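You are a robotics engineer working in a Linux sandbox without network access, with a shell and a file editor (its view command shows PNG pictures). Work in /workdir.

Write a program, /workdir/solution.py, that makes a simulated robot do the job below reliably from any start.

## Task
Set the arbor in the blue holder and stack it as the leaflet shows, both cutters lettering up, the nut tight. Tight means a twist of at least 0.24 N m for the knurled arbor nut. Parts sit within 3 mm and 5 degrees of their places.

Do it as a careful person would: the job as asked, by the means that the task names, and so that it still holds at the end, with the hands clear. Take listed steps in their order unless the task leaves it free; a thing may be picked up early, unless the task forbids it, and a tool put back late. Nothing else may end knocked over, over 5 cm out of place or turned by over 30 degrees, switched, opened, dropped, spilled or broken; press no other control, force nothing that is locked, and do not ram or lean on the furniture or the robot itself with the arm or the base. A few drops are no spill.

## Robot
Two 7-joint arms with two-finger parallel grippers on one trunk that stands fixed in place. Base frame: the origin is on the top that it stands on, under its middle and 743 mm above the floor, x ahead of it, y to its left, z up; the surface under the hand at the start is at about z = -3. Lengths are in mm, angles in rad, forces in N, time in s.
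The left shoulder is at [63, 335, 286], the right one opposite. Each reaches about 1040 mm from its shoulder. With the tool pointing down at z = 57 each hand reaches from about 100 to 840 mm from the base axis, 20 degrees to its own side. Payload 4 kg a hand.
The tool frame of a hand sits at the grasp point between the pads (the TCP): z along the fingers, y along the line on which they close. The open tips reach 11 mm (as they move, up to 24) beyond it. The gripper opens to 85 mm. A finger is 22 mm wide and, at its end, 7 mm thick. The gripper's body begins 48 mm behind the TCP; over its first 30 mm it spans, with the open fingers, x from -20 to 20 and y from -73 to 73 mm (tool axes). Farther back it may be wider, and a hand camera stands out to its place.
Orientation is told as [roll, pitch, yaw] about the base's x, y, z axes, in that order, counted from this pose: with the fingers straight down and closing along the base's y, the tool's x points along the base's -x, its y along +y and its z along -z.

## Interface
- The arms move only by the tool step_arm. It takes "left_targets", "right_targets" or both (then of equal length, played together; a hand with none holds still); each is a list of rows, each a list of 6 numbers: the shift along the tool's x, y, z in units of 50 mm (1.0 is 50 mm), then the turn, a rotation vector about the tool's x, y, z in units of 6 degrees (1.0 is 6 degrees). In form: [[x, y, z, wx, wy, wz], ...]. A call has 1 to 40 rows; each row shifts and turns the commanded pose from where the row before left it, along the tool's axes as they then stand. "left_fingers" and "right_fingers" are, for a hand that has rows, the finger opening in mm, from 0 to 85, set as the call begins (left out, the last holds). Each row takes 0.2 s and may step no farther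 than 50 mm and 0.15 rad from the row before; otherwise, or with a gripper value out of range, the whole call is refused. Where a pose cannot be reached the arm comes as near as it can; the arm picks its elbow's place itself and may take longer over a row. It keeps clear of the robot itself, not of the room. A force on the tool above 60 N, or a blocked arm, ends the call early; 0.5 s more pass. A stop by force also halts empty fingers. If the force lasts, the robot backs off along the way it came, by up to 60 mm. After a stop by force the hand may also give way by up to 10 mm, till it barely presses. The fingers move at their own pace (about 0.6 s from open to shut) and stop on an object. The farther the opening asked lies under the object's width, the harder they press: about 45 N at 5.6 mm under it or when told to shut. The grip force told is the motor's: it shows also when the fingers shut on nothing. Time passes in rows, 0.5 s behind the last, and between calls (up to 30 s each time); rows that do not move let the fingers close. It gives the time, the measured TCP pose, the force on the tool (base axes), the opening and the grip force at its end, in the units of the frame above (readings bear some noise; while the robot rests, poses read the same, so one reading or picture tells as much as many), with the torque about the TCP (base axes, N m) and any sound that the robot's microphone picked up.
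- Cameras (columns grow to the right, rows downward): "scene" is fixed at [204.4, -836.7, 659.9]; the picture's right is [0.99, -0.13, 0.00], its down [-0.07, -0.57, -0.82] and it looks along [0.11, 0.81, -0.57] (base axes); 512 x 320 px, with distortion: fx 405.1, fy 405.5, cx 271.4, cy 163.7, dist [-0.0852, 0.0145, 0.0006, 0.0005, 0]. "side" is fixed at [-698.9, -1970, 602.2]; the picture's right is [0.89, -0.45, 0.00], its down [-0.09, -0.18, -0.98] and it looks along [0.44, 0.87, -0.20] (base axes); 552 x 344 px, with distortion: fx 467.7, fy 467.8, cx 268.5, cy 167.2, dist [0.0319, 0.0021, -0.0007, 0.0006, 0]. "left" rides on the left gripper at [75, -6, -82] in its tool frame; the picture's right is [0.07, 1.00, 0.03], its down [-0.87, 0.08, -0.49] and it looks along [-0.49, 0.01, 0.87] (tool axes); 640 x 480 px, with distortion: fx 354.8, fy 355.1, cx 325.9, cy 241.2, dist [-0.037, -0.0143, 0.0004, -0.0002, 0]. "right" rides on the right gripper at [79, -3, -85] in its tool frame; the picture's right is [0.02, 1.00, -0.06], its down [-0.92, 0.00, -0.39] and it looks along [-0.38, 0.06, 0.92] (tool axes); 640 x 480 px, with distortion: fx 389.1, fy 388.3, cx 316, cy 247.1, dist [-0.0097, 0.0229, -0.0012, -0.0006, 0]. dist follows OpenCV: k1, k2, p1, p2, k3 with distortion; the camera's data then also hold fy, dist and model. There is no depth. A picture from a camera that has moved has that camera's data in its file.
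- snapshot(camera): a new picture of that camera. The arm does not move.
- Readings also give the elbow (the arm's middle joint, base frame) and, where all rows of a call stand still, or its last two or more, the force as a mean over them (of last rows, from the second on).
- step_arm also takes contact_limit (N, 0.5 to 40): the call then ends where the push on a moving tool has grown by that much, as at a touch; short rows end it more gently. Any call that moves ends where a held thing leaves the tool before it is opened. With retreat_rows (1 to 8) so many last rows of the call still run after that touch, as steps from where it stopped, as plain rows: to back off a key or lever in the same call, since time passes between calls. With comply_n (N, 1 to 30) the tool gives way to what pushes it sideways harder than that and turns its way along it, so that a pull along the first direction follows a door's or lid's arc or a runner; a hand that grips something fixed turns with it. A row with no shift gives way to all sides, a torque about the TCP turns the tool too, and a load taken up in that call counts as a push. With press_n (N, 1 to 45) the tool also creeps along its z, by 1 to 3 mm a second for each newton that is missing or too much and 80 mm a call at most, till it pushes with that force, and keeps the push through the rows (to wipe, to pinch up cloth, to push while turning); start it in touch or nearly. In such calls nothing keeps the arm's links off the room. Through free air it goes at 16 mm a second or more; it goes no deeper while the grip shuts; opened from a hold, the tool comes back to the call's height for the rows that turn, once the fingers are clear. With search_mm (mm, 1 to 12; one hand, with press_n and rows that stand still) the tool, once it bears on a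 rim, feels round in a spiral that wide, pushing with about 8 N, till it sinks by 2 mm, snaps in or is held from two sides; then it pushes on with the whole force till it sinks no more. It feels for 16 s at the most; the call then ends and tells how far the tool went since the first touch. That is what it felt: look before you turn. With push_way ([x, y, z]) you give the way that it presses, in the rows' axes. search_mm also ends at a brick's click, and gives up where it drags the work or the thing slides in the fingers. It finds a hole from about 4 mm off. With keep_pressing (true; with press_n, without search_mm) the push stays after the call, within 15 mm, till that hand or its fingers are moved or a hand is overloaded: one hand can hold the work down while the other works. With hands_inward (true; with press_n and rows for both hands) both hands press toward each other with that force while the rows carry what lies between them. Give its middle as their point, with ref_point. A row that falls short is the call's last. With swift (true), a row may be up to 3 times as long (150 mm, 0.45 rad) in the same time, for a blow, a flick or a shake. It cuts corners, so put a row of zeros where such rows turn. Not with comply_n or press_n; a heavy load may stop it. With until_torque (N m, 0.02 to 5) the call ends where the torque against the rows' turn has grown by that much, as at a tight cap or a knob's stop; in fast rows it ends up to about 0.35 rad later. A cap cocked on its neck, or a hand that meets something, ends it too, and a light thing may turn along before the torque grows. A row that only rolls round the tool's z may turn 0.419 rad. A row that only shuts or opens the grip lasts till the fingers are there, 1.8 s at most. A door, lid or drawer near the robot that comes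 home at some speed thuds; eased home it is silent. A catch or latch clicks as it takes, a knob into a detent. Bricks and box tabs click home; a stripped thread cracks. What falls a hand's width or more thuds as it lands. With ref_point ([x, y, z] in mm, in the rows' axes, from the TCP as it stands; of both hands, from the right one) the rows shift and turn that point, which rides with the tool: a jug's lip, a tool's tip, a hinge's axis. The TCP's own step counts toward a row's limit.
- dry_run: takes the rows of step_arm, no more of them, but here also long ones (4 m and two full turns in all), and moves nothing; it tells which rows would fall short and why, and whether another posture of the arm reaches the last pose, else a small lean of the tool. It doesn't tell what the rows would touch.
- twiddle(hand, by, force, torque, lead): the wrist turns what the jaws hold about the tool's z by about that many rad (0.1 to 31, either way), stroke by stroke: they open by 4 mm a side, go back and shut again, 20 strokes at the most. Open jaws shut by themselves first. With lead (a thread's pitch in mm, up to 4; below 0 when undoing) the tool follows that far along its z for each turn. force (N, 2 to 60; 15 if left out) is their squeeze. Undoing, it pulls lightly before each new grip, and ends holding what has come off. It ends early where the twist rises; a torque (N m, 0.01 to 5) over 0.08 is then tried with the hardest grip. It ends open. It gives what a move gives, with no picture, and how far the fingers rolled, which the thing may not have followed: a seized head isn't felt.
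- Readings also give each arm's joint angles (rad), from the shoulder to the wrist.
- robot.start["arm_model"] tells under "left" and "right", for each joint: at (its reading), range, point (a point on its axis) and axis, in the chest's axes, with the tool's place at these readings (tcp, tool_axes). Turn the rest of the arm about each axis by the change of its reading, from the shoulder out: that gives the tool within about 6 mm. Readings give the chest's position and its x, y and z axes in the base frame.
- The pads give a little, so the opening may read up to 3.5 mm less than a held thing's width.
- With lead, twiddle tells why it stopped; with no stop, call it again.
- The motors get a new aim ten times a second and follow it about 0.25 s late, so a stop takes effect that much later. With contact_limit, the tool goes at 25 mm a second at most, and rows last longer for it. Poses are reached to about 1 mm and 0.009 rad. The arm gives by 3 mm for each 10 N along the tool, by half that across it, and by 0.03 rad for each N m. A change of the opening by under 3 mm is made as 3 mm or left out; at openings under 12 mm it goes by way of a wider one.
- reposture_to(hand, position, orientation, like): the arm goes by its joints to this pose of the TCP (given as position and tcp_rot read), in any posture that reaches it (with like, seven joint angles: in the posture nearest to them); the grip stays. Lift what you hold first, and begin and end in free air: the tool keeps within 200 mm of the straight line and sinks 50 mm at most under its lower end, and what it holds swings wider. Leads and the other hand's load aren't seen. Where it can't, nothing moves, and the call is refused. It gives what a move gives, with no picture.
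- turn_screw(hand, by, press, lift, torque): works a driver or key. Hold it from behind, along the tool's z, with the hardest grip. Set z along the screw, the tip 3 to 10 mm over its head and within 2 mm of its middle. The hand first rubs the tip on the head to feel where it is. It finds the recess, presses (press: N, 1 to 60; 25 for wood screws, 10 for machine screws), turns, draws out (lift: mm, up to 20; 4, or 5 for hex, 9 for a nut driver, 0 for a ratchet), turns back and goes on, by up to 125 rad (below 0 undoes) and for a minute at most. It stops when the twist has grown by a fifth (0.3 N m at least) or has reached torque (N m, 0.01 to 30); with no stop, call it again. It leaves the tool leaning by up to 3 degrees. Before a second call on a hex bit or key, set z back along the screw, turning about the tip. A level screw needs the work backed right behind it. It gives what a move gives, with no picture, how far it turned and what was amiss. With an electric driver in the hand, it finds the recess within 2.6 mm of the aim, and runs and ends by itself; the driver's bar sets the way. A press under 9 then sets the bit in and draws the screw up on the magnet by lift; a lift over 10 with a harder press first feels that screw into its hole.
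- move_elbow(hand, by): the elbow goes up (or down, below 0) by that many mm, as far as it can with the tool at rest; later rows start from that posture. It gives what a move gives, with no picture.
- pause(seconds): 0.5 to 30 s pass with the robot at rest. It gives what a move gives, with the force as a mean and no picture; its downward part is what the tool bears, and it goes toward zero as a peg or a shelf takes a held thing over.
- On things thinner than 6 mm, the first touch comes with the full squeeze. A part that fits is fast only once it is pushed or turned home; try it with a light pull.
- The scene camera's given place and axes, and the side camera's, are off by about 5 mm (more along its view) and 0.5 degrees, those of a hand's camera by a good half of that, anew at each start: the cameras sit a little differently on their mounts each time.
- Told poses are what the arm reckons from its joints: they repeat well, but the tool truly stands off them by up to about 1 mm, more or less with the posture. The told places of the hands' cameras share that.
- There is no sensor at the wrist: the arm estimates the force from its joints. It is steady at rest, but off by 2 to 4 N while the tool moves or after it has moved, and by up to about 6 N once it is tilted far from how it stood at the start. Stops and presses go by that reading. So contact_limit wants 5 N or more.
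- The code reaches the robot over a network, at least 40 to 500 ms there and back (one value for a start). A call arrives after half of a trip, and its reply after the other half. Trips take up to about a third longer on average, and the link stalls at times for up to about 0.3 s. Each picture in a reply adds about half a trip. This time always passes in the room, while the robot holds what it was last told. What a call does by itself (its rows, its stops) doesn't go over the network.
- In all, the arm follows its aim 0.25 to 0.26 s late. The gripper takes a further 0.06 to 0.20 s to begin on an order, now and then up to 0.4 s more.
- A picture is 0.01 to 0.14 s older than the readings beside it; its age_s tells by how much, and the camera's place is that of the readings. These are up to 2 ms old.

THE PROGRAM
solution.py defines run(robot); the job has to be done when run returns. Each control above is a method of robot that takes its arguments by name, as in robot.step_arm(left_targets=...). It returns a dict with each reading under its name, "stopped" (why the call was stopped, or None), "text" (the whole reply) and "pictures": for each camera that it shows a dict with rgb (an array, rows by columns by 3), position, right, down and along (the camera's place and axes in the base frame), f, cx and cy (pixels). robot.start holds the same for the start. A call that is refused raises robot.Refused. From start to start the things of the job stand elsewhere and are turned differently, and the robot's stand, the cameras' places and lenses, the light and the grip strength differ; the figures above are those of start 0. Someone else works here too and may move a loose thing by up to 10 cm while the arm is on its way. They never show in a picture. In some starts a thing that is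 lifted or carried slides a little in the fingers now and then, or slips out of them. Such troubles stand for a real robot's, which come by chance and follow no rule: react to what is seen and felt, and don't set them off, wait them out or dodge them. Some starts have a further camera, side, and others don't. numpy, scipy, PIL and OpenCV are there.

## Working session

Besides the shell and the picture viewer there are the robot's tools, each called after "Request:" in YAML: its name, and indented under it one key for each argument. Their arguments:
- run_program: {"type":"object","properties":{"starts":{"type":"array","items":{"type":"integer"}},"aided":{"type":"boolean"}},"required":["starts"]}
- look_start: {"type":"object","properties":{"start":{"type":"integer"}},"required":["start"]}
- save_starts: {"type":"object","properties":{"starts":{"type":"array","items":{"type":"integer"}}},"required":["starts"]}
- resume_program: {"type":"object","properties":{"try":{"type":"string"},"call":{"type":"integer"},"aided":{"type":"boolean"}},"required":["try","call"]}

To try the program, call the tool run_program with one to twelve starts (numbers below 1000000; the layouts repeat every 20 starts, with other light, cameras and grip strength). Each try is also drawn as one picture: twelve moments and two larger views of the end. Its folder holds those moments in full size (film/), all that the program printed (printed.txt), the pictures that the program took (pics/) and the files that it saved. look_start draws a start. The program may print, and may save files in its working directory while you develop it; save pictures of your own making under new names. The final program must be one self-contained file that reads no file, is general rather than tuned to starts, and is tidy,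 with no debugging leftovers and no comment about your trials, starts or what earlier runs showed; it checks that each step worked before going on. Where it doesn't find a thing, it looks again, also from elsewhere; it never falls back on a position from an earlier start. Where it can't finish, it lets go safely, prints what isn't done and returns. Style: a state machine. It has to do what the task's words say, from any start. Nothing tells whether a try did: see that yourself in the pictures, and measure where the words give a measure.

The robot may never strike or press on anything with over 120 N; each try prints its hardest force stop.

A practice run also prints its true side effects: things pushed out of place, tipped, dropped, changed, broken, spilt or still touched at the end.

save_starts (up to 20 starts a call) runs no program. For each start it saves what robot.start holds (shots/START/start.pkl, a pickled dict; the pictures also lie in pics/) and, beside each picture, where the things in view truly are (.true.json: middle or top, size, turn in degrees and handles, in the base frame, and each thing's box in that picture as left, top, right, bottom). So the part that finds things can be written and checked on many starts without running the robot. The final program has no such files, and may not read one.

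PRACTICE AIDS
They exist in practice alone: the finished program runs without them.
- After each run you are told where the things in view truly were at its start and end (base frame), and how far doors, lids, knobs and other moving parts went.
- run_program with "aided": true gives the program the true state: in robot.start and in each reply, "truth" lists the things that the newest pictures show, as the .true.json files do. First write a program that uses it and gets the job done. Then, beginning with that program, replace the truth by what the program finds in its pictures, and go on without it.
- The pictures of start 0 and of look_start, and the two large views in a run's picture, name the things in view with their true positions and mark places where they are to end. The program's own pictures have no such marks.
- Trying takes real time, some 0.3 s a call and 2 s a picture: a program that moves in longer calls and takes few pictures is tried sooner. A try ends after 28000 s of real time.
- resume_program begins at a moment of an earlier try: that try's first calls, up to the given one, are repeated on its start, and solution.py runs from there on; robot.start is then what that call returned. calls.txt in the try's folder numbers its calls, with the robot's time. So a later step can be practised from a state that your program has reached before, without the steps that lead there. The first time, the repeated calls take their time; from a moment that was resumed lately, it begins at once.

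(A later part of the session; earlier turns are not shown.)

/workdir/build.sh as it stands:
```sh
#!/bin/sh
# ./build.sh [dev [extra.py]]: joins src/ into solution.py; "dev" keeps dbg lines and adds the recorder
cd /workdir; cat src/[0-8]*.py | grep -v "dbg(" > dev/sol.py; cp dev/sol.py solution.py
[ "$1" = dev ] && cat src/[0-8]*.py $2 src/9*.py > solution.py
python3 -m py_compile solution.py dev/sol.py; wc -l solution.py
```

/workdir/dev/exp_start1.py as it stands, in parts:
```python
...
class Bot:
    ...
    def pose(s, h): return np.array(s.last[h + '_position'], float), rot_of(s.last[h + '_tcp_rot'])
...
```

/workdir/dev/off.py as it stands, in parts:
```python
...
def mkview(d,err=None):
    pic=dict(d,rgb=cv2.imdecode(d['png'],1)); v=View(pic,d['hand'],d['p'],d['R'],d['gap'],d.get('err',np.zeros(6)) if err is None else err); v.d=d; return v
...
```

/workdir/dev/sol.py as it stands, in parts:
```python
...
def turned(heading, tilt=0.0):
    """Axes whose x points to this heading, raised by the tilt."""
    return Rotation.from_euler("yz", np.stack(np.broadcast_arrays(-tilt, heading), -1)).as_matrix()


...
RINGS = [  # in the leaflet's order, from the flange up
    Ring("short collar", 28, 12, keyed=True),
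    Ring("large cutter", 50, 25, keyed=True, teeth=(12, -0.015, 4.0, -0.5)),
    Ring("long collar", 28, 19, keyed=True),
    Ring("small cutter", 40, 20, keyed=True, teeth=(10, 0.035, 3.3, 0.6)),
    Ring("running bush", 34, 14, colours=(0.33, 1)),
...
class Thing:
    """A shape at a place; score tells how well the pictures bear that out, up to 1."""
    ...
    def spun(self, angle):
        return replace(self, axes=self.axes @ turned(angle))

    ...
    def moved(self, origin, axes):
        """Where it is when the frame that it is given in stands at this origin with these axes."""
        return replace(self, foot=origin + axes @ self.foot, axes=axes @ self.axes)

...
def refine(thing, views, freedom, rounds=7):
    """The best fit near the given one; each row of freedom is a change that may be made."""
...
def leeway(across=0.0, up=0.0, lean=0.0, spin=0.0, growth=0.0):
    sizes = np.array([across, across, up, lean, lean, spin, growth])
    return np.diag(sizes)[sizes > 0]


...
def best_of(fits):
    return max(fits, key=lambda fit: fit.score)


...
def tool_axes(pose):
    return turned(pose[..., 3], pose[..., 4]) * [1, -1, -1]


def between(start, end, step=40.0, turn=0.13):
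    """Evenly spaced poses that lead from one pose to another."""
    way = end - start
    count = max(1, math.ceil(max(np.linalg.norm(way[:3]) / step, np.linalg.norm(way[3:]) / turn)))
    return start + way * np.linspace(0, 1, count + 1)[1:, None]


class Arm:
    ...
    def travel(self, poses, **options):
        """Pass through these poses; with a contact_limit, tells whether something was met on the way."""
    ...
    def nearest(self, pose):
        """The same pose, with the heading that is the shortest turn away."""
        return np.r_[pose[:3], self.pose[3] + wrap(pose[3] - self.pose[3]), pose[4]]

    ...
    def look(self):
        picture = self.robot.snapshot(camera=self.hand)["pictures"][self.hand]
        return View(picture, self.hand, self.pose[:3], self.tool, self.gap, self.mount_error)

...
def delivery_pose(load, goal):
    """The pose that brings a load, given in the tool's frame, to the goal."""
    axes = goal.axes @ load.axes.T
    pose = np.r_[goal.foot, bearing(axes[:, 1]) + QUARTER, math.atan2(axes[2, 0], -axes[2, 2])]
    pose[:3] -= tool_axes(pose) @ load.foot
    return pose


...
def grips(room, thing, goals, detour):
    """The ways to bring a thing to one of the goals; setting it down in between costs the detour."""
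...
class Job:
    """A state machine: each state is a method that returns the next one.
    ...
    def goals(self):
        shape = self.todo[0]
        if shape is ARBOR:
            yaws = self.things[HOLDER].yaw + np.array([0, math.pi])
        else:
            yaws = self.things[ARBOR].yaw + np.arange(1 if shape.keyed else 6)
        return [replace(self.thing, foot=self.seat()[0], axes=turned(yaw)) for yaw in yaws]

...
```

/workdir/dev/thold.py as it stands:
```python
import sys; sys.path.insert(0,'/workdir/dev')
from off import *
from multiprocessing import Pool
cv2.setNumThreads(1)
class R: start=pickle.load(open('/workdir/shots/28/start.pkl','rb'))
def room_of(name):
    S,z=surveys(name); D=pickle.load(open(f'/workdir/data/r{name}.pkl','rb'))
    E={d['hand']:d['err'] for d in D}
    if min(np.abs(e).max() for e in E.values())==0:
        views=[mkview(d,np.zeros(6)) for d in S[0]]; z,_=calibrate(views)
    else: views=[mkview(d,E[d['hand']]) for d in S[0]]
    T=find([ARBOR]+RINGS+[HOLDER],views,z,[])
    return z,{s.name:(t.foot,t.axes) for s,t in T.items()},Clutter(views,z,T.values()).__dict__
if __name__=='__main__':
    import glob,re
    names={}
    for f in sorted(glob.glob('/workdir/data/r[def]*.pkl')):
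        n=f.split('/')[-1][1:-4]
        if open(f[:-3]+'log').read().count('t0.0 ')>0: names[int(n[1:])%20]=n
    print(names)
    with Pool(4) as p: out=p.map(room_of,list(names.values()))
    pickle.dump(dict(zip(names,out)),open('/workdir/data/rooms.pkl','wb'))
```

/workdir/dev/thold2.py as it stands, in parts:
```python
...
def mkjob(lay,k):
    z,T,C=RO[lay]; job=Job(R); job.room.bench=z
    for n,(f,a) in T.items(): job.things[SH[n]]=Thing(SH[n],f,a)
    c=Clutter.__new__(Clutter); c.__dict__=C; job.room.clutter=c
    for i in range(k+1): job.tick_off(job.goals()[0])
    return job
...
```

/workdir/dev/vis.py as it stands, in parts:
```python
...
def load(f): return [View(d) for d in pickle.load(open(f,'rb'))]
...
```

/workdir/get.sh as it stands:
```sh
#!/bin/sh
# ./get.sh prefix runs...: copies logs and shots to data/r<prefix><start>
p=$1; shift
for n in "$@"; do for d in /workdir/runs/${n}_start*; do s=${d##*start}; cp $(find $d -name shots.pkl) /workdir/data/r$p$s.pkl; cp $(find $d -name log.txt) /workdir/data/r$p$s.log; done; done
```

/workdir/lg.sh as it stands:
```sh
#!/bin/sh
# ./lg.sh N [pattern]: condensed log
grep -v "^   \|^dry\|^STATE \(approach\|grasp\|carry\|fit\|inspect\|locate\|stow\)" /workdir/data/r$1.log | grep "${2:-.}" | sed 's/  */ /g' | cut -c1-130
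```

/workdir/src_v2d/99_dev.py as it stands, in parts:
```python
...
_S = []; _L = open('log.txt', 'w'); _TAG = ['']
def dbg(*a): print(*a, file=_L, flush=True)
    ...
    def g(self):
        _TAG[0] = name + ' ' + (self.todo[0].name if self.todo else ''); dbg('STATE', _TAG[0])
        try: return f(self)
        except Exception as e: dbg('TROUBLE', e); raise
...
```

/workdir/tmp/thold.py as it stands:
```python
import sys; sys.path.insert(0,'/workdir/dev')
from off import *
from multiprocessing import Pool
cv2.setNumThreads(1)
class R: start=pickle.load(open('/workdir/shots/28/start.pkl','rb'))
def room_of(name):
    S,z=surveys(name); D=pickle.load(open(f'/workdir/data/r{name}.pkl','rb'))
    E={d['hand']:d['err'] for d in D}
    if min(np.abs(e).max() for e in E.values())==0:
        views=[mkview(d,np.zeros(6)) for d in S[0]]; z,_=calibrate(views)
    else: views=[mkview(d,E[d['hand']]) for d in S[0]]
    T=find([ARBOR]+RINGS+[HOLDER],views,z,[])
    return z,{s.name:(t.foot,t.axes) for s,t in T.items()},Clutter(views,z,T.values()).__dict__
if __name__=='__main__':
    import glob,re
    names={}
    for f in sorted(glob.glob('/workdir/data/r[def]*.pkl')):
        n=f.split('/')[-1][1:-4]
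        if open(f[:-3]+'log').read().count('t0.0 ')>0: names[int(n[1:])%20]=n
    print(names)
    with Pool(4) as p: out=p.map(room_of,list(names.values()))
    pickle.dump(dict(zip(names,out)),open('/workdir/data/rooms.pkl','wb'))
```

```bash
cd /workdir && ./get.sh k 045; ./lg.sh k212 | grep -v "^SEARCH\|^TWIST" | head -90; sed -n '/^def keyed_round/,/^def [a-z_]*(/p' src/30_fit.py; grep -n "^def " src/30_fit.py
```

```text
STATE survey arbor
CAL -1.631769766243828 {'left': array([-4.17, 1.32, 3.18, 0. , 0.01, -0. ]), 'right': array([-0.31, -1.85, -0.31, 0. , -0. , 0. ])
FOUND arbor [360.86 8.22 -1.63] True -18 0.53
FOUND short collar [ 242.65 -128.15 -1.63] True 124 0.48
FOUND large cutter [413.65 73.43 -1.63] True 87 0.45
FOUND long collar [263.83 98.19 -1.63] True 9 0.48
FOUND small cutter [173.41 -45.93 -1.63] True -171 0.43
FOUND running bush [403.1 -75.29 -1.63] True 1 0.48
FOUND nut [445.88 151.7 -1.63] True 0 0.58
FOUND holder [325.8 90.83 -1.63] True -103 0.51
STATE choose arbor
GRIP right 0 [360.86 8.22 182.14 2.41 0. ] 42.0 straight
NEAR [360.66 9.68 -1.63] 0.62
SPUN -18 True 0.54
NEAR [360.5 9.8 -1.63] 0.58
SPUN -19 True 0.48
BASE [-0.05 -0.05 0.42] [ 0.22 0.14 -0.25] 0.62
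LOAD [-0.86 0.75 1.95] [-0.46 0.63 0.16] 0.65 0.68 
FIT 10 0 [-0.85 0.55 0.1 ] 0
SET [-0. 0.9 0. ] 1.1 0.67
STATE choose short collar
GRIP left 3 [ 242.65 -128.15 24.47 3. 0. ] 54.0 straight
NEAR [ 242.08 -128.42 -1.63] 0.61
SPUN 125 True 0.49
NEAR [ 241.54 -127.8 -1.63] 0.46
SPUN 125 True 0.45
BASE [-2.37 0.09 2.98] [ 1.25 -2.04 0.13] 0.52
TROUBLE the left hand has lost what it held
STATE recover short collar
STATE survey short collar
FOUND arbor [325.8 90.83 -73.63] True -103 0.53
FOUND holder [325.8 90.83 -1.63] True -103 0.51
FOUND short collar [274.8 -27.57 -1.63] True 133 0.48
FOUND large cutter [413.49 73.44 -1.63] True 87 0.49
FOUND long collar [263.79 98.18 -1.63] True 10 0.49
FOUND small cutter [173.48 -45.83 -1.63] True -171 0.4
FOUND running bush [403.1 -75.37 -1.63] True -2 0.5
FOUND nut [445.82 151.69 -1.63] True -1 0.61
STATE choose short collar
GRIP right 3 [274.8 -27.57 24.47 2.95 0. ] 54.0 straight
NEAR [274.1 -26.75 -1.63] 0.53
SPUN 131 True 0.52
NEAR [273.33 -26.34 -1.63] 0.41
SPUN 133 True 0.44
BASE [-2.09 0.29 2.89] [-0.43 -2.11 4.8 ] 0.49
LOAD [-0.82 0.05 0.72] [ 0.2 -1.33 -3.14] 0.52 0.56 
FIT 10 30.0 [-0.11 0.59 31.4 ] 0
SET [-0.82 1.02 0. ] 0.8 0.22
STATE choose large cutter
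GRIP right 2 [413.49 73.44 27.14 5.28 0. ] 76.0 straight
NEAR [413.1 73.97 -1.63] 0.64
SPUN 87 True 0.54
NEAR [413.1 73.74 -1.63] 0.52
SPUN 87 True 0.52
BASE [-0.62 0.79 1.34] [-0.07 -0.09 -0.68] 0.55
LOAD [-1.06 -0.29 0.79] [-0.13 -0.51 -0. ] 0.5 0.51 
FIT 10 15.0 [-0.65 0.46 13.4 ] 0
SET [-0.03 0.99 -0. ] -2.8 0.39
STATE choose long collar
GRIP right 11 [260.73 98.97 25.85 2.89 -0.15] 54.0 straight
NEAR [262.81 99.44 -1.63] 0.49
SPUN 9 True 0.48
NEAR [261.65 99.8 -1.63] 0.36
SPUN 8 True 0.39
BASE [-2.03 0.47 2.83] [-0.33 -1.4 -2.58] 0.45
LOAD [ 0.47 -0.08 -0.85] [0.64 1.17 3.35] 0.6 0.65 
FIT 10 0.0 [ 0.14 1.57 -0.01] 0
SET [-0.08 0.82 0. ] 2.8 0.28
STATE choose small cutter
GRIP right 6 [176.25 -44.76 25.09 0.37 -0.15] 66.0 straight
NEAR [173.36 -45.6 -1.63] 0.66
SPUN -170 True 0.43
NEAR [173.56 -45.44 -1.63] 0.51
SPUN -172 True 0.45
BASE [0.07 0.65 0.28] [-0.38 -0.32 -0.48] 0.59
TROUBLE the right hand has lost what it held
STATE recover small cutter
STATE survey small cutter
FOUND arbor [325.8 90.83 -73.63] True -103 0.53
FOUND holder [325.8 90.83 -1.63] True -103 0.51
FOUND short collar [325.8 90.83 36.37] True -103 0.48
FOUND large cutter [325.8 90.83 48.37] True -103 0.49
FOUND long collar [325.8 90.83 73.37] True -103 0.49
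FOUND running bush [403.06 -75.36 -1.63] True 0 0.51
FOUND nut [445.78 151.66 -1.63] True -1 0.61
STATE search small cutter
STATE choose small cutter
GRIP left 40 [169.59 -76.77 30.01 4.65 0.03] 66.0 via the bench
NEAR [167.82 -83.48 18.84] 0.39
NEAR [167.77 -82.54 18.84] 0.28
def keyed_round(thing, views):
    """A standing thing, turned to where its key or keyway shows."""
    if thing.shape in RINGS and thing.shape.keyed:
        return keyway_side(thing, views)
    return key_side(thing, views) if thing.shape is ARBOR else thing


def fit_standing(thing, views):
11:def outlines(thing, views, changes):
32:def agreement(thing, views, changes):
41:def changed(thing, change, score):
48:def refine(thing, views, freedom, rounds=7):
62:def leeway(across=0.0, up=0.0, lean=0.0, spin=0.0, growth=0.0):
67:def best_shift(thing, views, shifts):
72:def best_of(fits):
76:def spin_agreement(thing, views):
82:def best_spin(thing, views):
89:def stances(thing):
167:def evened(grain):
171:def same_grain(first, second):
180:def key_darkness(arbor, view):
192:def key_side(arbor, views):
197:def notch_signs(ring, view):
214:def keyway_side(ring, views):
226:def keyed_round(thing, views):
233:def fit_standing(thing, views):
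239:def colourfulness(ring, views):
246:def rated(thing, views):
260:def find(shapes, views, bench, taken=()):
276:def fit_on_axis(shape, views, seat, top):
285:def fit_fallen(guess, views, soft_views):
296:def fit_hanging(guesses, view):
305:def rummage(shape, views, places):
```

```bash
cd /workdir && sed -n 1,215p src/30_fit.py
```

```text
# ---------------------------------------------------------------- finding things

BENCH_CORNER, BENCH_SIZE = (-200, -750), (1050, 1500)
SEEN = 0.26  # the least score of a thing that is really there
SURE = 0.40  # a score that ends the search for a better fit
SPINS = np.radians(np.arange(-14, 346, 2))


def outlines(thing, views, changes):
    """For each view that shows the thing: a weight, the doubled angle of the normal, and what the
    picture says of it (-1 to 1), for each edge point after each change (shift, turn, growth).

    The turn is about the middle of the thing's top and in the thing's own axes.
    """
    maps = thing.axes @ Rotation.from_rotvec(changes[:, 3:6]).as_matrix()
    maps = maps.transpose(0, 2, 1) * (thing.scale * (1 + changes[:, 6, None, None]))
    tops = (thing.along(thing.height) + changes[:, :3])[:, None]
    for view in (view for view in views if view.shows(thing)):
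        edges = thing.shape.edges((view.eye - thing.foot) @ thing.axes / thing.scale)[::view.stride]
        points = tops + (edges[:, :3] - UP * thing.shape.height) @ maps
        pixels = view.project(points)
        ways = (view.project(points + edges[:, 3:] @ maps) - pixels).view(np.complex64)[..., 0]
        lengths = np.abs(ways) + 1e-6
        normals = -(ways / lengths) ** 2
        field = cv2.remap(view.edges, pixels, None, cv2.INTER_LINEAR)
        weights = field[..., 2] * lengths * np.float32(300 / np.linalg.norm(view.eye - thing.foot))
        yield weights, normals, field[..., 0] * normals.real + field[..., 1] * normals.imag


def agreement(thing, views, changes):
    """How well the views show the thing's edges after each change of it."""
    total, count = np.zeros(len(changes)), np.ones(len(changes))
    for weights, _, support in outlines(thing, views, changes):
        total += (weights * support).sum(1)
        count += weights.sum(1)
    return total / count


def changed(thing, change, score):
    axes = thing.axes @ Rotation.from_rotvec(change[3:6]).as_matrix()
    growth = 1 + change[6]
    foot = thing.along(thing.height) + change[:3] - axes[:, 2] * thing.height * growth
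    return Thing(thing.shape, foot, axes, thing.scale * growth, float(score))


def refine(thing, views, freedom, rounds=7):
    """The best fit near the given one; each row of freedom is a change that may be made."""
    random = np.random.default_rng(0)
    mean, spread = np.zeros(len(freedom)), np.eye(len(freedom))
    best = mean
    for _ in range(rounds):
        draws = np.vstack([best, mean, random.multivariate_normal(mean, spread, 40 * len(freedom))])
        draws = np.clip(draws, -2.5, 2.5)
        scores = agreement(thing, views, draws @ freedom)
        elite = draws[np.argsort(-scores)[:len(draws) // 8]]
        best, mean, spread = elite[0], elite.mean(0), 0.8 * np.cov(elite.T) + 0.2 * spread
    return changed(thing, best @ freedom, scores.max())


def leeway(across=0.0, up=0.0, lean=0.0, spin=0.0, growth=0.0):
    sizes = np.array([across, across, up, lean, lean, spin, growth])
    return np.diag(sizes)[sizes > 0]


def best_shift(thing, views, shifts):
    scores = agreement(thing, views, np.pad(shifts, ((0, 0), (0, 4))))
    return replace(thing.shifted(shifts[scores.argmax()]), score=scores.max())


def best_of(fits):
    return max(fits, key=lambda fit: fit.score)


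def spin_agreement(thing, views):
    """How well the views show the thing after each of the SPINS."""
    changes = np.outer(SPINS[:15], leeway(spin=1))
    return np.concatenate([agreement(thing.spun(angle), views, changes) for angle in SPINS[7::15]])


def best_spin(thing, views):
    if not thing.shape.keyed:
        return best_shift(thing, views, np.zeros((1, 3)))
    scores = spin_agreement(thing, views)
    return replace(thing.spun(SPINS[scores.argmax()]), score=scores.max())


def stances(thing):
    """The thing, and also upside down where that shows: by the nut's boss and by the run of a cutter's teeth."""
    return [thing, thing.flipped()] if thing.shape.faces_differ else [thing]


class Plan:
    """Views laid flat on a rectangle of the bench; rows run along x and columns along y."""

    def __init__(self, views, bench, corner, size, pitch):
        self.views, self.bench, self.corner, self.pitch = views, bench, np.array(corner[:2], float), pitch
        self.size = (round(size[1] / pitch), round(size[0] / pitch))
        self.seen = [self.flat(view, view.clear) for view in views]

    @cached_property
    def edges(self):
        """The edges of each flat view, in thousandths."""
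        fields = (np.int16(edge_field(self.flat(view, view.colour())) * 1000) for view in self.views)
        return [field * cv2.erode(seen, np.ones((5, 5)))[..., None] for field, seen in zip(fields, self.seen)]

    def flat(self, view, image):
        origin = np.r_[self.corner, self.bench] - view.eye
        warp = view.lens @ view.axes.T @ np.array([[0, self.pitch, 0], [self.pitch, 0, 0], origin]).T
        columns, rows = np.arange(self.size[0]), np.arange(self.size[1])[:, None]
        flat = cv2.warpPerspective(image, warp, self.size, flags=cv2.INTER_LINEAR | cv2.WARP_INVERSE_MAP)
        flat[warp[2, 0] * columns + warp[2, 1] * rows + warp[2, 2] < 1] = 0
        return flat

    def summed(self, layers, height):
        """The sum of one flat layer for each view, as they fall on a level over the bench."""
        total = 0
        for view, layer in zip(self.views, layers):
            eye = view.eye[2] - self.bench
            shrink = max(eye - height, 1) / eye
            row, column = (view.eye[:2] - self.corner) / self.pitch * (1 - shrink)
            total = total + cv2.warpAffine(layer, np.array([[shrink, 0, column], [0, shrink, row]]), self.size)
        return total

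    def roundness(self, height, radii):
        """For each place, how much of level circles about it the views agree on."""
        field = self.summed(self.edges, height) / ((self.summed(self.seen, height)[..., None] + 1) * np.float32(1000))
        half = math.ceil(max(radii) / self.pitch) + 3
        rows, columns = np.mgrid[-half:half + 1, -half:half + 1]
        bands = [np.exp(-(np.hypot(rows, columns) - radius / self.pitch) ** 2) for radius in radii]
        band = np.mean([band / band.sum() for band in bands], 0)
        angle = 2 * np.arctan2(rows, columns)
        return (cv2.filter2D(field[..., 0], -1, band * np.cos(angle))
                + cv2.filter2D(field[..., 1], -1, band * np.sin(angle)))

    def likely_places(self, shape, count):
        if shape is ARBOR:
            votes = self.roundness(FLANGE_TOP, [21, 21, 16.5]) + self.roundness(shape.height, [6.2])
        elif shape is HOLDER:
            votes = self.roundness(shape.height, [shape.radius, shape.radius, 14])
        else:
            votes = self.roundness(shape.height, [shape.radius - bool(shape.teeth), shape.bore])
        rows, columns = np.nonzero((votes == ndimage.maximum_filter(votes, round(24 / self.pitch))) & (votes > 0.03))
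        order = np.argsort(-votes[rows, columns])[:count]
        return [np.r_[self.corner + self.pitch * np.array([rows[k], columns[k]]), self.bench] for k in order]

    def bare_bench(self):
        """For each view, where it shows the bench's own colour and the grain that the others show."""
        grains, tints = [], []
        for view, seen in zip(self.views, self.seen):
            colour = view.colour()
            light = np.maximum(colour[..., :1], 0) + 8
            flat = self.flat(view, np.dstack([np.log(light), colour[..., 1:] / light]))
            grains.append(evened(blur(flat[..., 0], 0.6) - blur(flat[..., 0], 1.5)) * cv2.erode(seen, np.ones((7, 7))))
            tints.append(np.float16(flat[..., 1:]))
        total, masks = sum(grains), []
        for grain, tint in zip(grains, map(np.float32, tints)):
            same = same_grain(grain, evened(total - grain))
            if same.any():
                usual = np.median(tint[same], 0)
                same &= np.linalg.norm(blur(tint, 1) - usual, axis=2) < 0.04 + 0.25 * np.linalg.norm(usual)
            masks.append(cv2.morphologyEx(np.uint8(same), cv2.MORPH_OPEN, np.ones((7, 7))))
        return masks


def evened(grain):
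    return grain / np.sqrt(blur(grain * grain, 2) + 4e-6)


def same_grain(first, second):
    """Where two textures agree along every direction, which stripes that line up by chance do not."""
    (ax, ay), (bx, by) = np.gradient(first), np.gradient(second)
    xx = blur(ax * bx - 0.2 * (ax * ax + bx * bx), 3)
    yy = blur(ay * by - 0.2 * (ay * ay + by * by), 3)
    xy = blur((ax * by + ay * bx) / 2 - 0.2 * (ax * ay + bx * by), 3)
    return (xx > 0) & (xx * yy > xy * xy)


def key_darkness(arbor, view):
    """Above 0 if the view shows a dark line where the key should be, below 0 if it shows none."""
    way = (view.eye - arbor.middle) @ arbor.axes
    across = polar(np.arange(-12, 13) / 2, bearing(way) + math.pi / 2)
    strips = arbor.foot + (polar(9, 0, np.arange(120, 175, 2.0))[:, None] + across).reshape(-1, 3) @ arbor.axes.T
    if abs(bearing(way)) > 1.2 or apart(way, UP) < 0.12 * way[2] or not view.sample(view.clear, strips).all():
        return 0.0
    light = np.log(view.sample(view.rgb, strips).mean(1) + 5).reshape(-1, len(across)).mean(0)
    valley = (np.minimum(light[:-14], light[14:]) - light[7:-7]).max()
    return (valley - 0.3) / np.linalg.norm(way)


def key_side(arbor, views):
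    """The arbor, turned by half a turn if its key shows on the other side."""
    return max((arbor, arbor.spun(math.pi)), key=lambda thing: sum(key_darkness(thing, view) for view in views))


def notch_signs(ring, view):
    """For each of the SPINS, how much more the ring's face, where the keyway would be, looks like its bore."""
    def smooth(values, width):
        return ndimage.uniform_filter1d(values, width, axis=0, mode="wrap")

    def colours(radius, width):
        lines = [ring.middle + UP * ring.height / 2 + polar(ring.scale * (radius + step), SPINS) @ ring.axes.T
                 for step in (-0.35, 0, 0.35)]
        light = np.log(np.mean([view.sample(view.rgb, line) for line in lines], 0) + 12)
        return smooth(light @ OPPONENT.T * [1, 3, 5], width)

    bore, notch, face = colours(7.3, 3), colours(9.2, 3), colours(11.4, 15)
    to_face, to_bore = np.linalg.norm([notch - face, notch - bore], axis=2)
    signs = (to_face - to_bore) / (to_face + to_bore + 0.2)
    return smooth(signs, 13) - smooth(signs, 25)


def keyway_side(ring, views):
    """The ring, turned to where the nearest views show its keyway."""
```

```bash
cd /workdir && python3 - <<'E'
import pickle
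D=pickle.load(open('data/rj24.pkl','rb'))
for t in D[-1]['truth']: print(t)
E
for s in 212 208 206 209 211 216; do echo $s $(./lg.sh k$s "^SET" | awk '{print $(NF-1)}' | tr '\n' ' ') '|' $(./lg.sh k$s "^FIT" | awk '{print $2"/"$3}' | tr '\n' ' '); done; ls runs/045_start212 runs/045_start212/film; ls runs/045_start212/pics | tail -4
```

```text
{'name': 'stub arbor', 'centre': [287.0, -36.0, 32.0], 'size': [42.0, 32.0, 210.0], 'yaw': 75.0, 'tilt': 0, 'foot_top_z': [-73.0, 137.0]}
{'name': 'short collar', 'centre': [287.0, -36.0, 43.0], 'size': [28.0, 28.0, 12.0], 'yaw': 79.0, 'tilt': 0, 'foot_top_z': [37.0, 49.0]}
{'name': 'large slab cutter', 'centre': [287.0, -36.0, 62.0], 'size': [50.0, 49.0, 25.0], 'yaw': 76.0, 'tilt': 0, 'foot_top_z': [49.0, 74.0]}
{'name': 'long collar', 'centre': [287.0, -36.0, 84.0], 'size': [28.0, 28.0, 19.0], 'yaw': 73.0, 'tilt': 0, 'foot_top_z': [74.0, 93.0]}
{'name': 'small slab cutter', 'centre': [287.0, -36.0, 103.0], 'size': [40.0, 40.0, 20.0], 'yaw': 74.0, 'tilt': 0, 'foot_top_z': [93.0, 113.0]}
{'name': 'running bush', 'centre': [287.0, -36.0, 120.0], 'size': [34.0, 34.0, 14.0], 'yaw': -106.0, 'tilt': 0, 'foot_top_z': [113.0, 127.0]}
{'name': 'knurled arbor nut', 'centre': [287.0, -36.0, 136.0], 'size': [34.0, 34.0, 17.0], 'yaw': 48.0, 'tilt': 0, 'foot_top_z': [127.0, 144.0]}
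{'name': 'arbor block', 'centre': [426.0, 163.0, 44.0], 'size': [90.0, 90.0, 54.0], 'yaw': 97.0, 'tilt': 90, 'foot_top_z': [-1.0, 89.0]}
{'name': 'leaflet', 'centre': [582.0, -105.0, 134.0], 'size': [426.0, 195.0, 269.0], 'yaw': -103.0, 'tilt': 0, 'foot_top_z': [-1.0, 268.0]}
212 1.1 0.8 -2.8 2.8 1.5 0.3 0.3 | 10/0 10/30.0 10/15.0 10/0.0 10/0.0 10/0.0 10/0.0
208 -1.4 -2.9 1.6 -1.9 0.1 0.7 1.0 | 10/0 18/0 10/31.5 10/15.0 10/0.0 10/0.0 10/0.0 10/0.0
206 0.0 0.9 0.6 0.1 1.0 -1.2 -0.4 | 10/0 10/28.5 10/15.0 10/0.0 10/0.0 10/0.0 10/0.0
209 0.3 -1.6 1.0 0.9 1.3 -1.9 0.4 | 10/0 10/28.5 10/15.0 10/0.0 10/0.0 10/0.0 10/0.0
211 -0.3 -0.1 -1.5 1.0 -0.4 1.0 -0.6 | 10/0 10/28.5 10/15.0 10/0.0 10/0.0 10/0.0 10/0.0
216 -0.6 -2.9 -2.6 -2.0 0.2 -0.3 -0.7 | 10/0 10/30.0 10/15.0 10/0.0 10/0.0 10/0.0 10/0.0
runs/045_start212:
calls.txt
film
film.png
log.txt
pics
printed.txt
shots.pkl
solution.py

runs/045_start212/film:
00_0s.png
01_44s.png
02_85s.png
03_137s.png
04_203s.png
05_282s.png
06_417s.png
07_580s.png
08_811s.png
09_949s.png
10_1139s.png
11_1304s.png
526_left.json
526_left.png
539_left.json
539_left.png
```

```bash
cd /workdir && cat > dev/expG.py <<'E'


# ---- DEV: measure the key's play (aided)
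_inspect0 = Job.inspect
_TN = {'short collar': 'short collar', 'long collar': 'long collar', 'large cutter': 'large slab cutter', 'small cutter': 'small slab cutter'}
def _yaws(self, name):
    self.arm.look(); T = {t['name']: t['yaw'] for t in _S[-1]['truth'] or []}
    return T.get('stub arbor'), T.get(_TN[name])
def _inspect(self):
    name, arm = self.todo[0].name, self.arm
    if name in _TN:
        home = arm.pose.copy(); out = [self._yaws(name)]
        for a in (0.05, 0.09, 0.13, 0.17, 0.21, 0, -0.05, -0.09, -0.13, -0.17, -0.21):
            arm.travel(between(arm.pose, arm.nearest(delivery_pose(self.load, self.load.moved(home[:3], tool_axes(home)).spun(a))), turn=0.02))
            y = self._yaws(name)
            dbg('PLAY', name, round(math.degrees(a), 1), y, None if None in y else y[1] - y[0], 'Tz', arm.torque[2])
        r = _inspect0(self); dbg('PLAY released', self._yaws(name)); return r
    return _inspect0(self)
Job.inspect, Job._yaws = _inspect, _yaws
E
./build.sh dev dev/expG.py
```

```text
1699 solution.py
```

Request:
run_program:
  starts: [23,27]
  aided: true

```text
start 23: the program ran to its end; ended at 815 s after 359 calls; force stops 0; side effects: none; picture: runs/046_start23/film.png
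truly, at the start (base frame, mm): stub arbor middle [210.0, 243.0, 98.0], turned -169.0 degrees; short collar middle [327.0, -77.0, -1.0], turned -156.0 degrees; large slab cutter middle [266.0, -266.0, 6.0], turned -112.0 degrees; long collar middle [123.0, -172.0, 3.0], turned -152.0 degrees; small slab cutter middle [18.0, 148.0, 3.0], turned 136.0 degrees; running bush middle [364.0, -252.0, 0.0], turned 93.0 degrees; knurled arbor nut middle [192.0, -185.0, 2.0], turned 159.0 degrees; leaflet middle [513.0, -104.0, 128.0], turned -91.0 degrees; arbor block middle [306.0, 123.0, 20.0], turned -133.0 degrees; micrometer case middle [540.0, -561.0, 9.0], turned 42.0 degrees; anti-seize paste tin middle [531.0, 384.0, 27.0], turned -49.0 degrees
truly, at the end (base frame, mm): stub arbor middle [227.0, -78.0, 26.0], turned 91.0 degrees; large slab cutter middle [227.0, -78.0, 56.0], turned 87.0 degrees; long collar middle [227.0, -78.0, 78.0], turned 86.0 degrees; small slab cutter middle [227.0, -78.0, 97.0], turned 87.0 degrees; running bush middle [227.0, -78.0, 114.0], turned -170.0 degrees; knurled arbor nut middle [227.0, -78.0, 130.0], turned -126.0 degrees
grasp: the right hand has lost what it held
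The arbor is stacked and its nut is tight.
real 731 pics 130

start 27: the program ran to its end; ended at 729 s after 293 calls; force stops 0; side effects: none; picture: runs/046_start27/film.png
truly, at the start (base frame, mm): stub arbor middle [218.0, 12.0, 96.0], turned 55.0 degrees; short collar middle [417.0, -29.0, -3.0], turned 179.0 degrees; large slab cutter middle [457.0, -115.0, 3.0], turned 67.0 degrees; long collar middle [217.0, 145.0, 0.0], turned -100.0 degrees; small slab cutter middle [307.0, -109.0, 1.0], turned -153.0 degrees; running bush middle [331.0, -182.0, -2.0], turned 28.0 degrees; knurled arbor nut middle [178.0, -186.0, -1.0], turned -143.0 degrees; arbor block middle [363.0, 148.0, 18.0], turned -89.0 degrees; leaflet middle [652.0, -20.0, 117.0], turned -96.0 degrees; micrometer case middle [607.0, -435.0, 6.0], turned -136.0 degrees
truly, at the end (base frame, mm): stub arbor middle [331.0, -1.0, 24.0], turned -94.0 degrees; short collar middle [331.0, -1.0, 35.0], turned -92.0 degrees; large slab cutter middle [331.0, -1.0, 53.0], turned -97.0 degrees; long collar middle [332.0, -1.0, 75.0], turned -100.0 degrees; small slab cutter middle [331.0, -1.0, 95.0], turned -99.0 degrees; running bush middle [331.0, -1.0, 112.0], turned -66.0 degrees; knurled arbor nut middle [331.0, -1.0, 127.0], turned 111.0 degrees
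The arbor is stacked and its nut is tight.
real 727 pics 107
```

View /workdir/runs/045_start212/film.png

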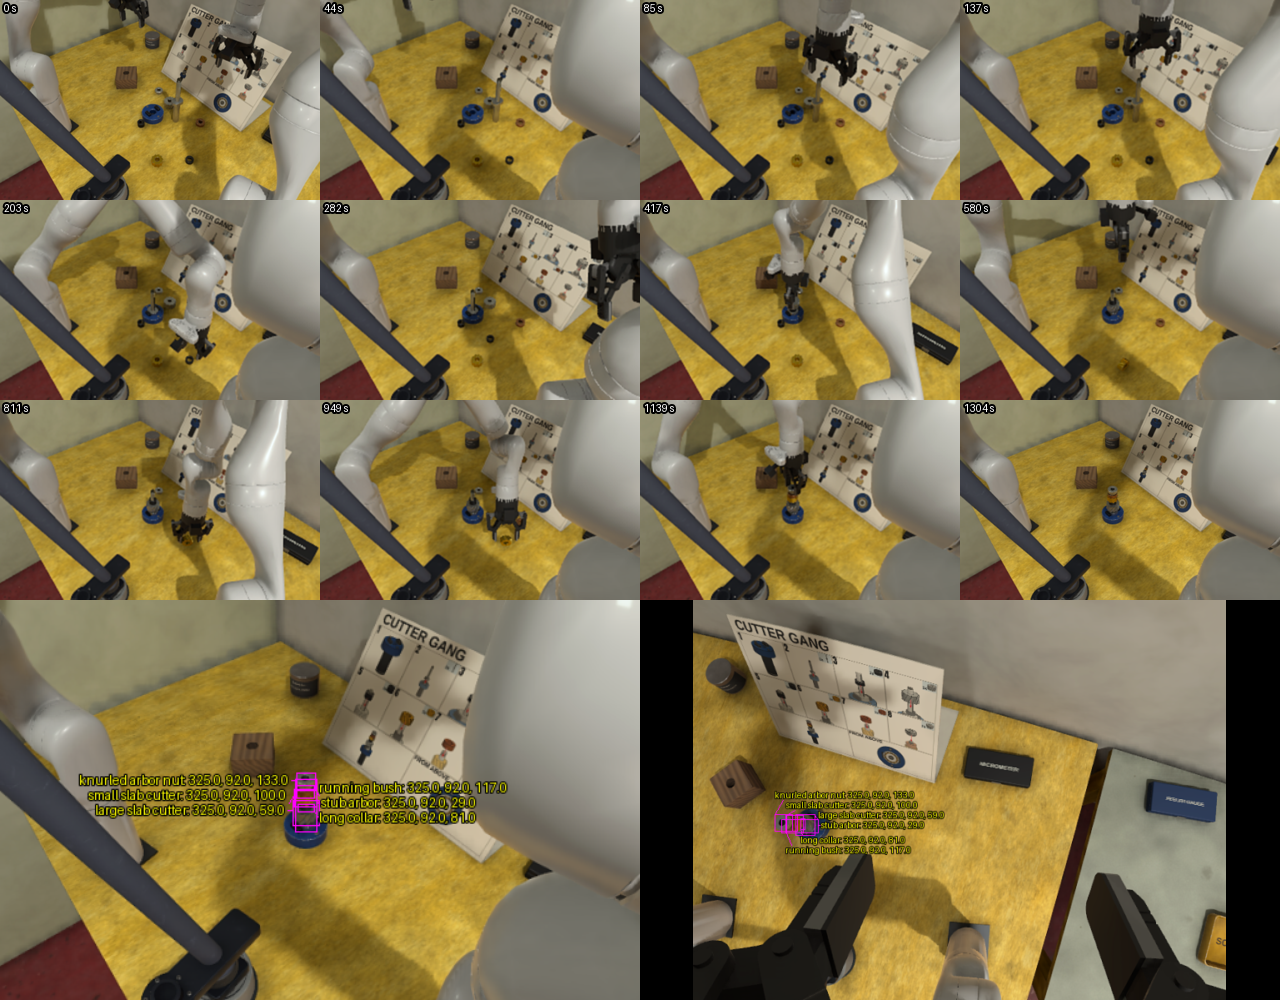

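```bash
cd /workdir && ./get.sh l 046 && for s in 23 27; do grep "^PLAY" data/rl$s.log | sed 's/PLAY //; s/[a-z]* collar/c/; s/[a-z]* cutter/C/; s/\.0//g; s/Tz//' | tr '\n' ';' | sed 's/released[^;]*;/&\n/g'; done
```

```text
c 2.9 (92, 93) 1  0.19;c 5.2 (92, 95) 3  0.14;c 7.4 (93, 98) 5  02;c 9.7 (93, 98) 5  -0.14;c 12 (93, 98) 5  0;c 0 (92, 87) -5  0.12;c -2.9 (90, 85) -5  0.43;c -5.2 (90, 85) -5  0.25;c -7.4 (90, 85) -5  0.24;c -9.7 (90, 85) -5  0.26;c -12 (90, 85) -5  0.24;released (90, 92);
C 2.9 (91, 94) 3  0.32;C 5.2 (92, 97) 5  -02;C 7.4 (93, 98) 5  -0.67;C 9.7 (93, 99) 6  -0.56;C 12 (93, 98) 5  -0.39;C 0 (92, 87) -5  0.26;C -2.9 (90, 85) -5  0.46;C -5.2 (90, 85) -5  0.33;C -7.4 (90, 85) -5  0.31;C -9.7 (90, 85) -5  0.53;C -12 (90, 85) -5  0.61;released (90, 86);
c 2.9 (92, 97) 5  04;c 5.2 (93, 98) 5  -0.12;c 7.4 (93, 99) 6  -0.21;c 9.7 (93, 99) 6  -0.18;c 12 (93, 99) 6  -08;c 0 (92, 86) -6  0.27;c -2.9 (90, 85) -5  0.37;c -5.2 (90, 85) -5  0.38;c -7.4 (90, 85) -5  0.4;c -9.7 (90, 85) -5  0.29;c -12 (90, 85) -5  0.64;released (90, 85);
C 2.9 (90, 94) 4  0.18;C 5.2 (92, 97) 5  0.14;C 7.4 (93, 98) 5  -0.25;C 9.7 (93, 98) 5  -0.5;C 12 (93, 99) 6  -0.44;C 0 (93, 88) -5  0;C -2.9 (90, 85) -5  0.23;C -5.2 (90, 85) -5  0.22;C -7.4 (90, 85) -5  0.41;C -9.7 (90, 85) -5  0.42;C -12 (90, 85) -5  0.47;released (90, 85);
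c 2.9 (-96, -92) 4  0.1;c 5.2 (-94, -89) 5  -08;c 7.4 (-94, -89) 5  -0.31;c 9.7 (-94, -89) 5  -0.35;c 12 (-94, -89) 5  -0.31;c 0 (-95, -101) -6  06;c -2.9 (-97, -102) -5  0.4;c -5.2 (-97, -102) -5  0.33;c -7.4 (-97, -102) -5  0.33;c -9.7 (-97, -102) -5  0.23;c -12 (-97, -102) -5  0.28;released (-97, -94);
C 2.9 (-97, -93) 4  -01;C 5.2 (-95, -91) 4  -01;C 7.4 (-94, -89) 5  -0.26;C 9.7 (-94, -89) 5  -0.58;C 12 (-94, -89) 5  -0.72;C 0 (-95, -99) -4  -09;C -2.9 (-97, -102) -5  0.48;C -5.2 (-97, -103) -6  0.86;C -7.4 (-97, -103) -6  0.85;C -9.7 (-97, -103) -6  0.64;C -12 (-97, -103) -6  0.53;released (-97, -100);
c 2.9 (-97, -93) 4  0.12;c 5.2 (-95, -90) 5  0.1;c 7.4 (-94, -89) 5  -0.13;c 9.7 (-94, -89) 5  -0.13;c 12 (-94, -89) 5  -0.29;c 0 (-95, -100) -5  02;c -2.9 (-97, -103) -6  0.35;c -5.2 (-97, -103) -6  0.31;c -7.4 (-97, -103) -6  0.45;c -9.7 (-97, -103) -6  0.39;c -12 (-97, -103) -6  0.4;released (-97, -102);
C 2.9 (-97, -93) 4  -06;C 5.2 (-95, -90) 5  -0.19;C 7.4 (-94, -89) 5  -0.61;C 9.7 (-94, -89) 5  -0.45;C 12 (-94, -89) 5  -0.44;C 0 (-95, -100) -5  -07;C -2.9 (-97, -102) -5  0.54;C -5.2 (-97, -103) -6  0.41;C -7.4 (-97, -103) -6  0.34;C -9.7 (-97, -103) -6  0.2;C -12 (-97, -102) -5  0.2;released (-97, -102);
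```

```bash
cd /workdir; ./lg.sh k206 | sed -n '/choose small/,$p'; export OMP_NUM_THREADS=1; cat > dev/tdrop.py <<'E'
import sys; sys.path.insert(0,'/workdir/dev')
from thold2 import *
for lay in range(20):
  out=[]
  for k in (0,1):
    job=mkjob(lay,k); G=grips(job.room,job.thing,job.goals(),15); S=[g for g in G if g.goal]
    a=min(S,key=lambda g:g.cost); b=min([g for g in S if g.pick[4]>.6],key=lambda g:g.cost,default=None)
    out.append((round(a.cost),round(float(a.pick[4]),2),b and round(b.cost)))
  print(lay,out)
E
./build.sh >/dev/null; python3 dev/tdrop.py
python3 - <<'E'
import sys; sys.path.insert(0,'/workdir/dev')
from off import *
D=pickle.load(open('/workdir/data/rk206.pkl','rb'))
t=Thing(RINGS[3],np.array([241,36,86.]),turned(math.radians(-135)))
for i,d in enumerate(D):
    if d['tag'].startswith(('inspect small','carry run','inspect run','carry nut','inspect nut')):
        v=mkview(d); r=best_of(refine(t.spun(a),[v],leeway(across=1,spin=.03)) for a in (-.07,0,.07)); print(i,d['tag'],r.foot,round(math.degrees(r.yaw),1),round(r.score,2))
E
```

```text
STATE choose small cutter
GRIP right 6 [141.44 89.4 19.06 1.66 -0.15] 66.0 straight
NEAR [141.95 86.43 -7.66] 0.57
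SPUN -157 True 0.48
NEAR [142.54 86.29 -7.66] 0.48
SPUN -157 True 0.45
BASE [-0.05 -0.17 0.01] [ 0.96 0.09 -0.66] 0.54
LOAD [-0.79 0.51 1.15] [-0.79 0.14 -0.24] 0.51 0.51 
FIT 10 0.0 [0.25 0.07 0.4 ] 0
SET [0.39 0.59 0. ] 1.0 0.33
STATE choose running bush
GRIP right 2 [ 30.4 113.15 17.8 1.44 0. ] 60.0 straight
NEAR [ 31. 112.82 -7.66] 0.6
NEAR [ 31.63 112.87 -7.66] 0.49
BASE [-2.07 0.1 2.39] [ 0.71 -2.56 -0.01] 0.62
LOAD [ 0.24 0.47 -0.05] [-0.16 -0.51 -0.02] 0.63 0.63 
FIT 10 0.0 [ 0.72 0.07 -0.4 ] 0
SET [ 0.35 -0.33 0. ] -1.2 0.38
STATE choose nut
GRIP right 0 [306.41 204.11 17.8 1.46 0. ] 60.0 straight
NEAR [306.8 204.33 -7.66] 0.71
SPUN 0 True 0.66
NEAR [308.24 204.22 -7.66] 0.61
SPUN -3 True 0.51
BASE [-1.35 0.41 1.48] [ 0.8 -1.64 0. ] 0.68
LOAD [ 0.33 -0.04 -0.44] [0.91 1.32 0.04] 0.62 0.63 
FIT 10 0.0 [ 0.97 -0.3 8.4 ] 0
STATE tighten nut
TWIST None 4.7 6.0
TWIST None 2.8 3.6
TWIST None -0.6 1.2
TWIST the twist at the wrist rose to the torque asked for -2.3 -0.7
SET [ 0.9 -0.63 0. ] -0.4 0.64
STATE choose 
STATE finish 
0 [(4, 0.0, 26), (2, 0.0, 24)]
1 [(12, 0.3, 22), (4, 0.0, 21)]
2 [(33, -0.3, 47), (2, 0.0, 27)]
3 [(5, 0.0, 36), (3, 0.0, 19)]
4 [(9, -0.15, 25), (8, -0.15, 21)]
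5 [(3, 0.0, 22), (2, 0.0, 19)]
6 [(3, 0.0, 26), (2, 0.0, None)]
7 [(3, 0.0, 24), (2, 0.0, 18)]
8 [(17, -0.3, 196), (7, -0.15, 31)]
9 [(9, -0.15, 25), (2, 0.0, 20)]
10 [(7, 0.0, 23), (2, 0.0, 24)]
11 [(9, -0.15, 17), (2, 0.0, 20)]
12 [(3, 0.0, 26), (2, 0.0, 23)]
13 [(3, 0.0, 24), (3, 0.0, 33)]
14 [(3, 0.0, 20), (5, 0.0, 17)]
15 [(3, 0.0, 23), (2, 0.0, 19)]
16 [(3, 0.0, 25), (4, 0.0, 53)]
17 [(3, 0.0, 20), (14, -0.3, 26)]
18 [(69, -0.3, None), (2, 0.0, 21)]
19 [(3, 0.0, 22), (2, 0.0, 20)]
44 inspect small cutter [239.48  36.    86.  ] -133.2 0.34
48 carry running bush [239.12  35.16  86.  ] -134.0 0.31
49 inspect running bush [238.9  35.7  86. ] -133.2 0.17
53 carry nut [238.74  35.75  86.  ] -133.7 0.21
54 inspect nut [239.4   34.94  86.  ] -138.4 0.23
```

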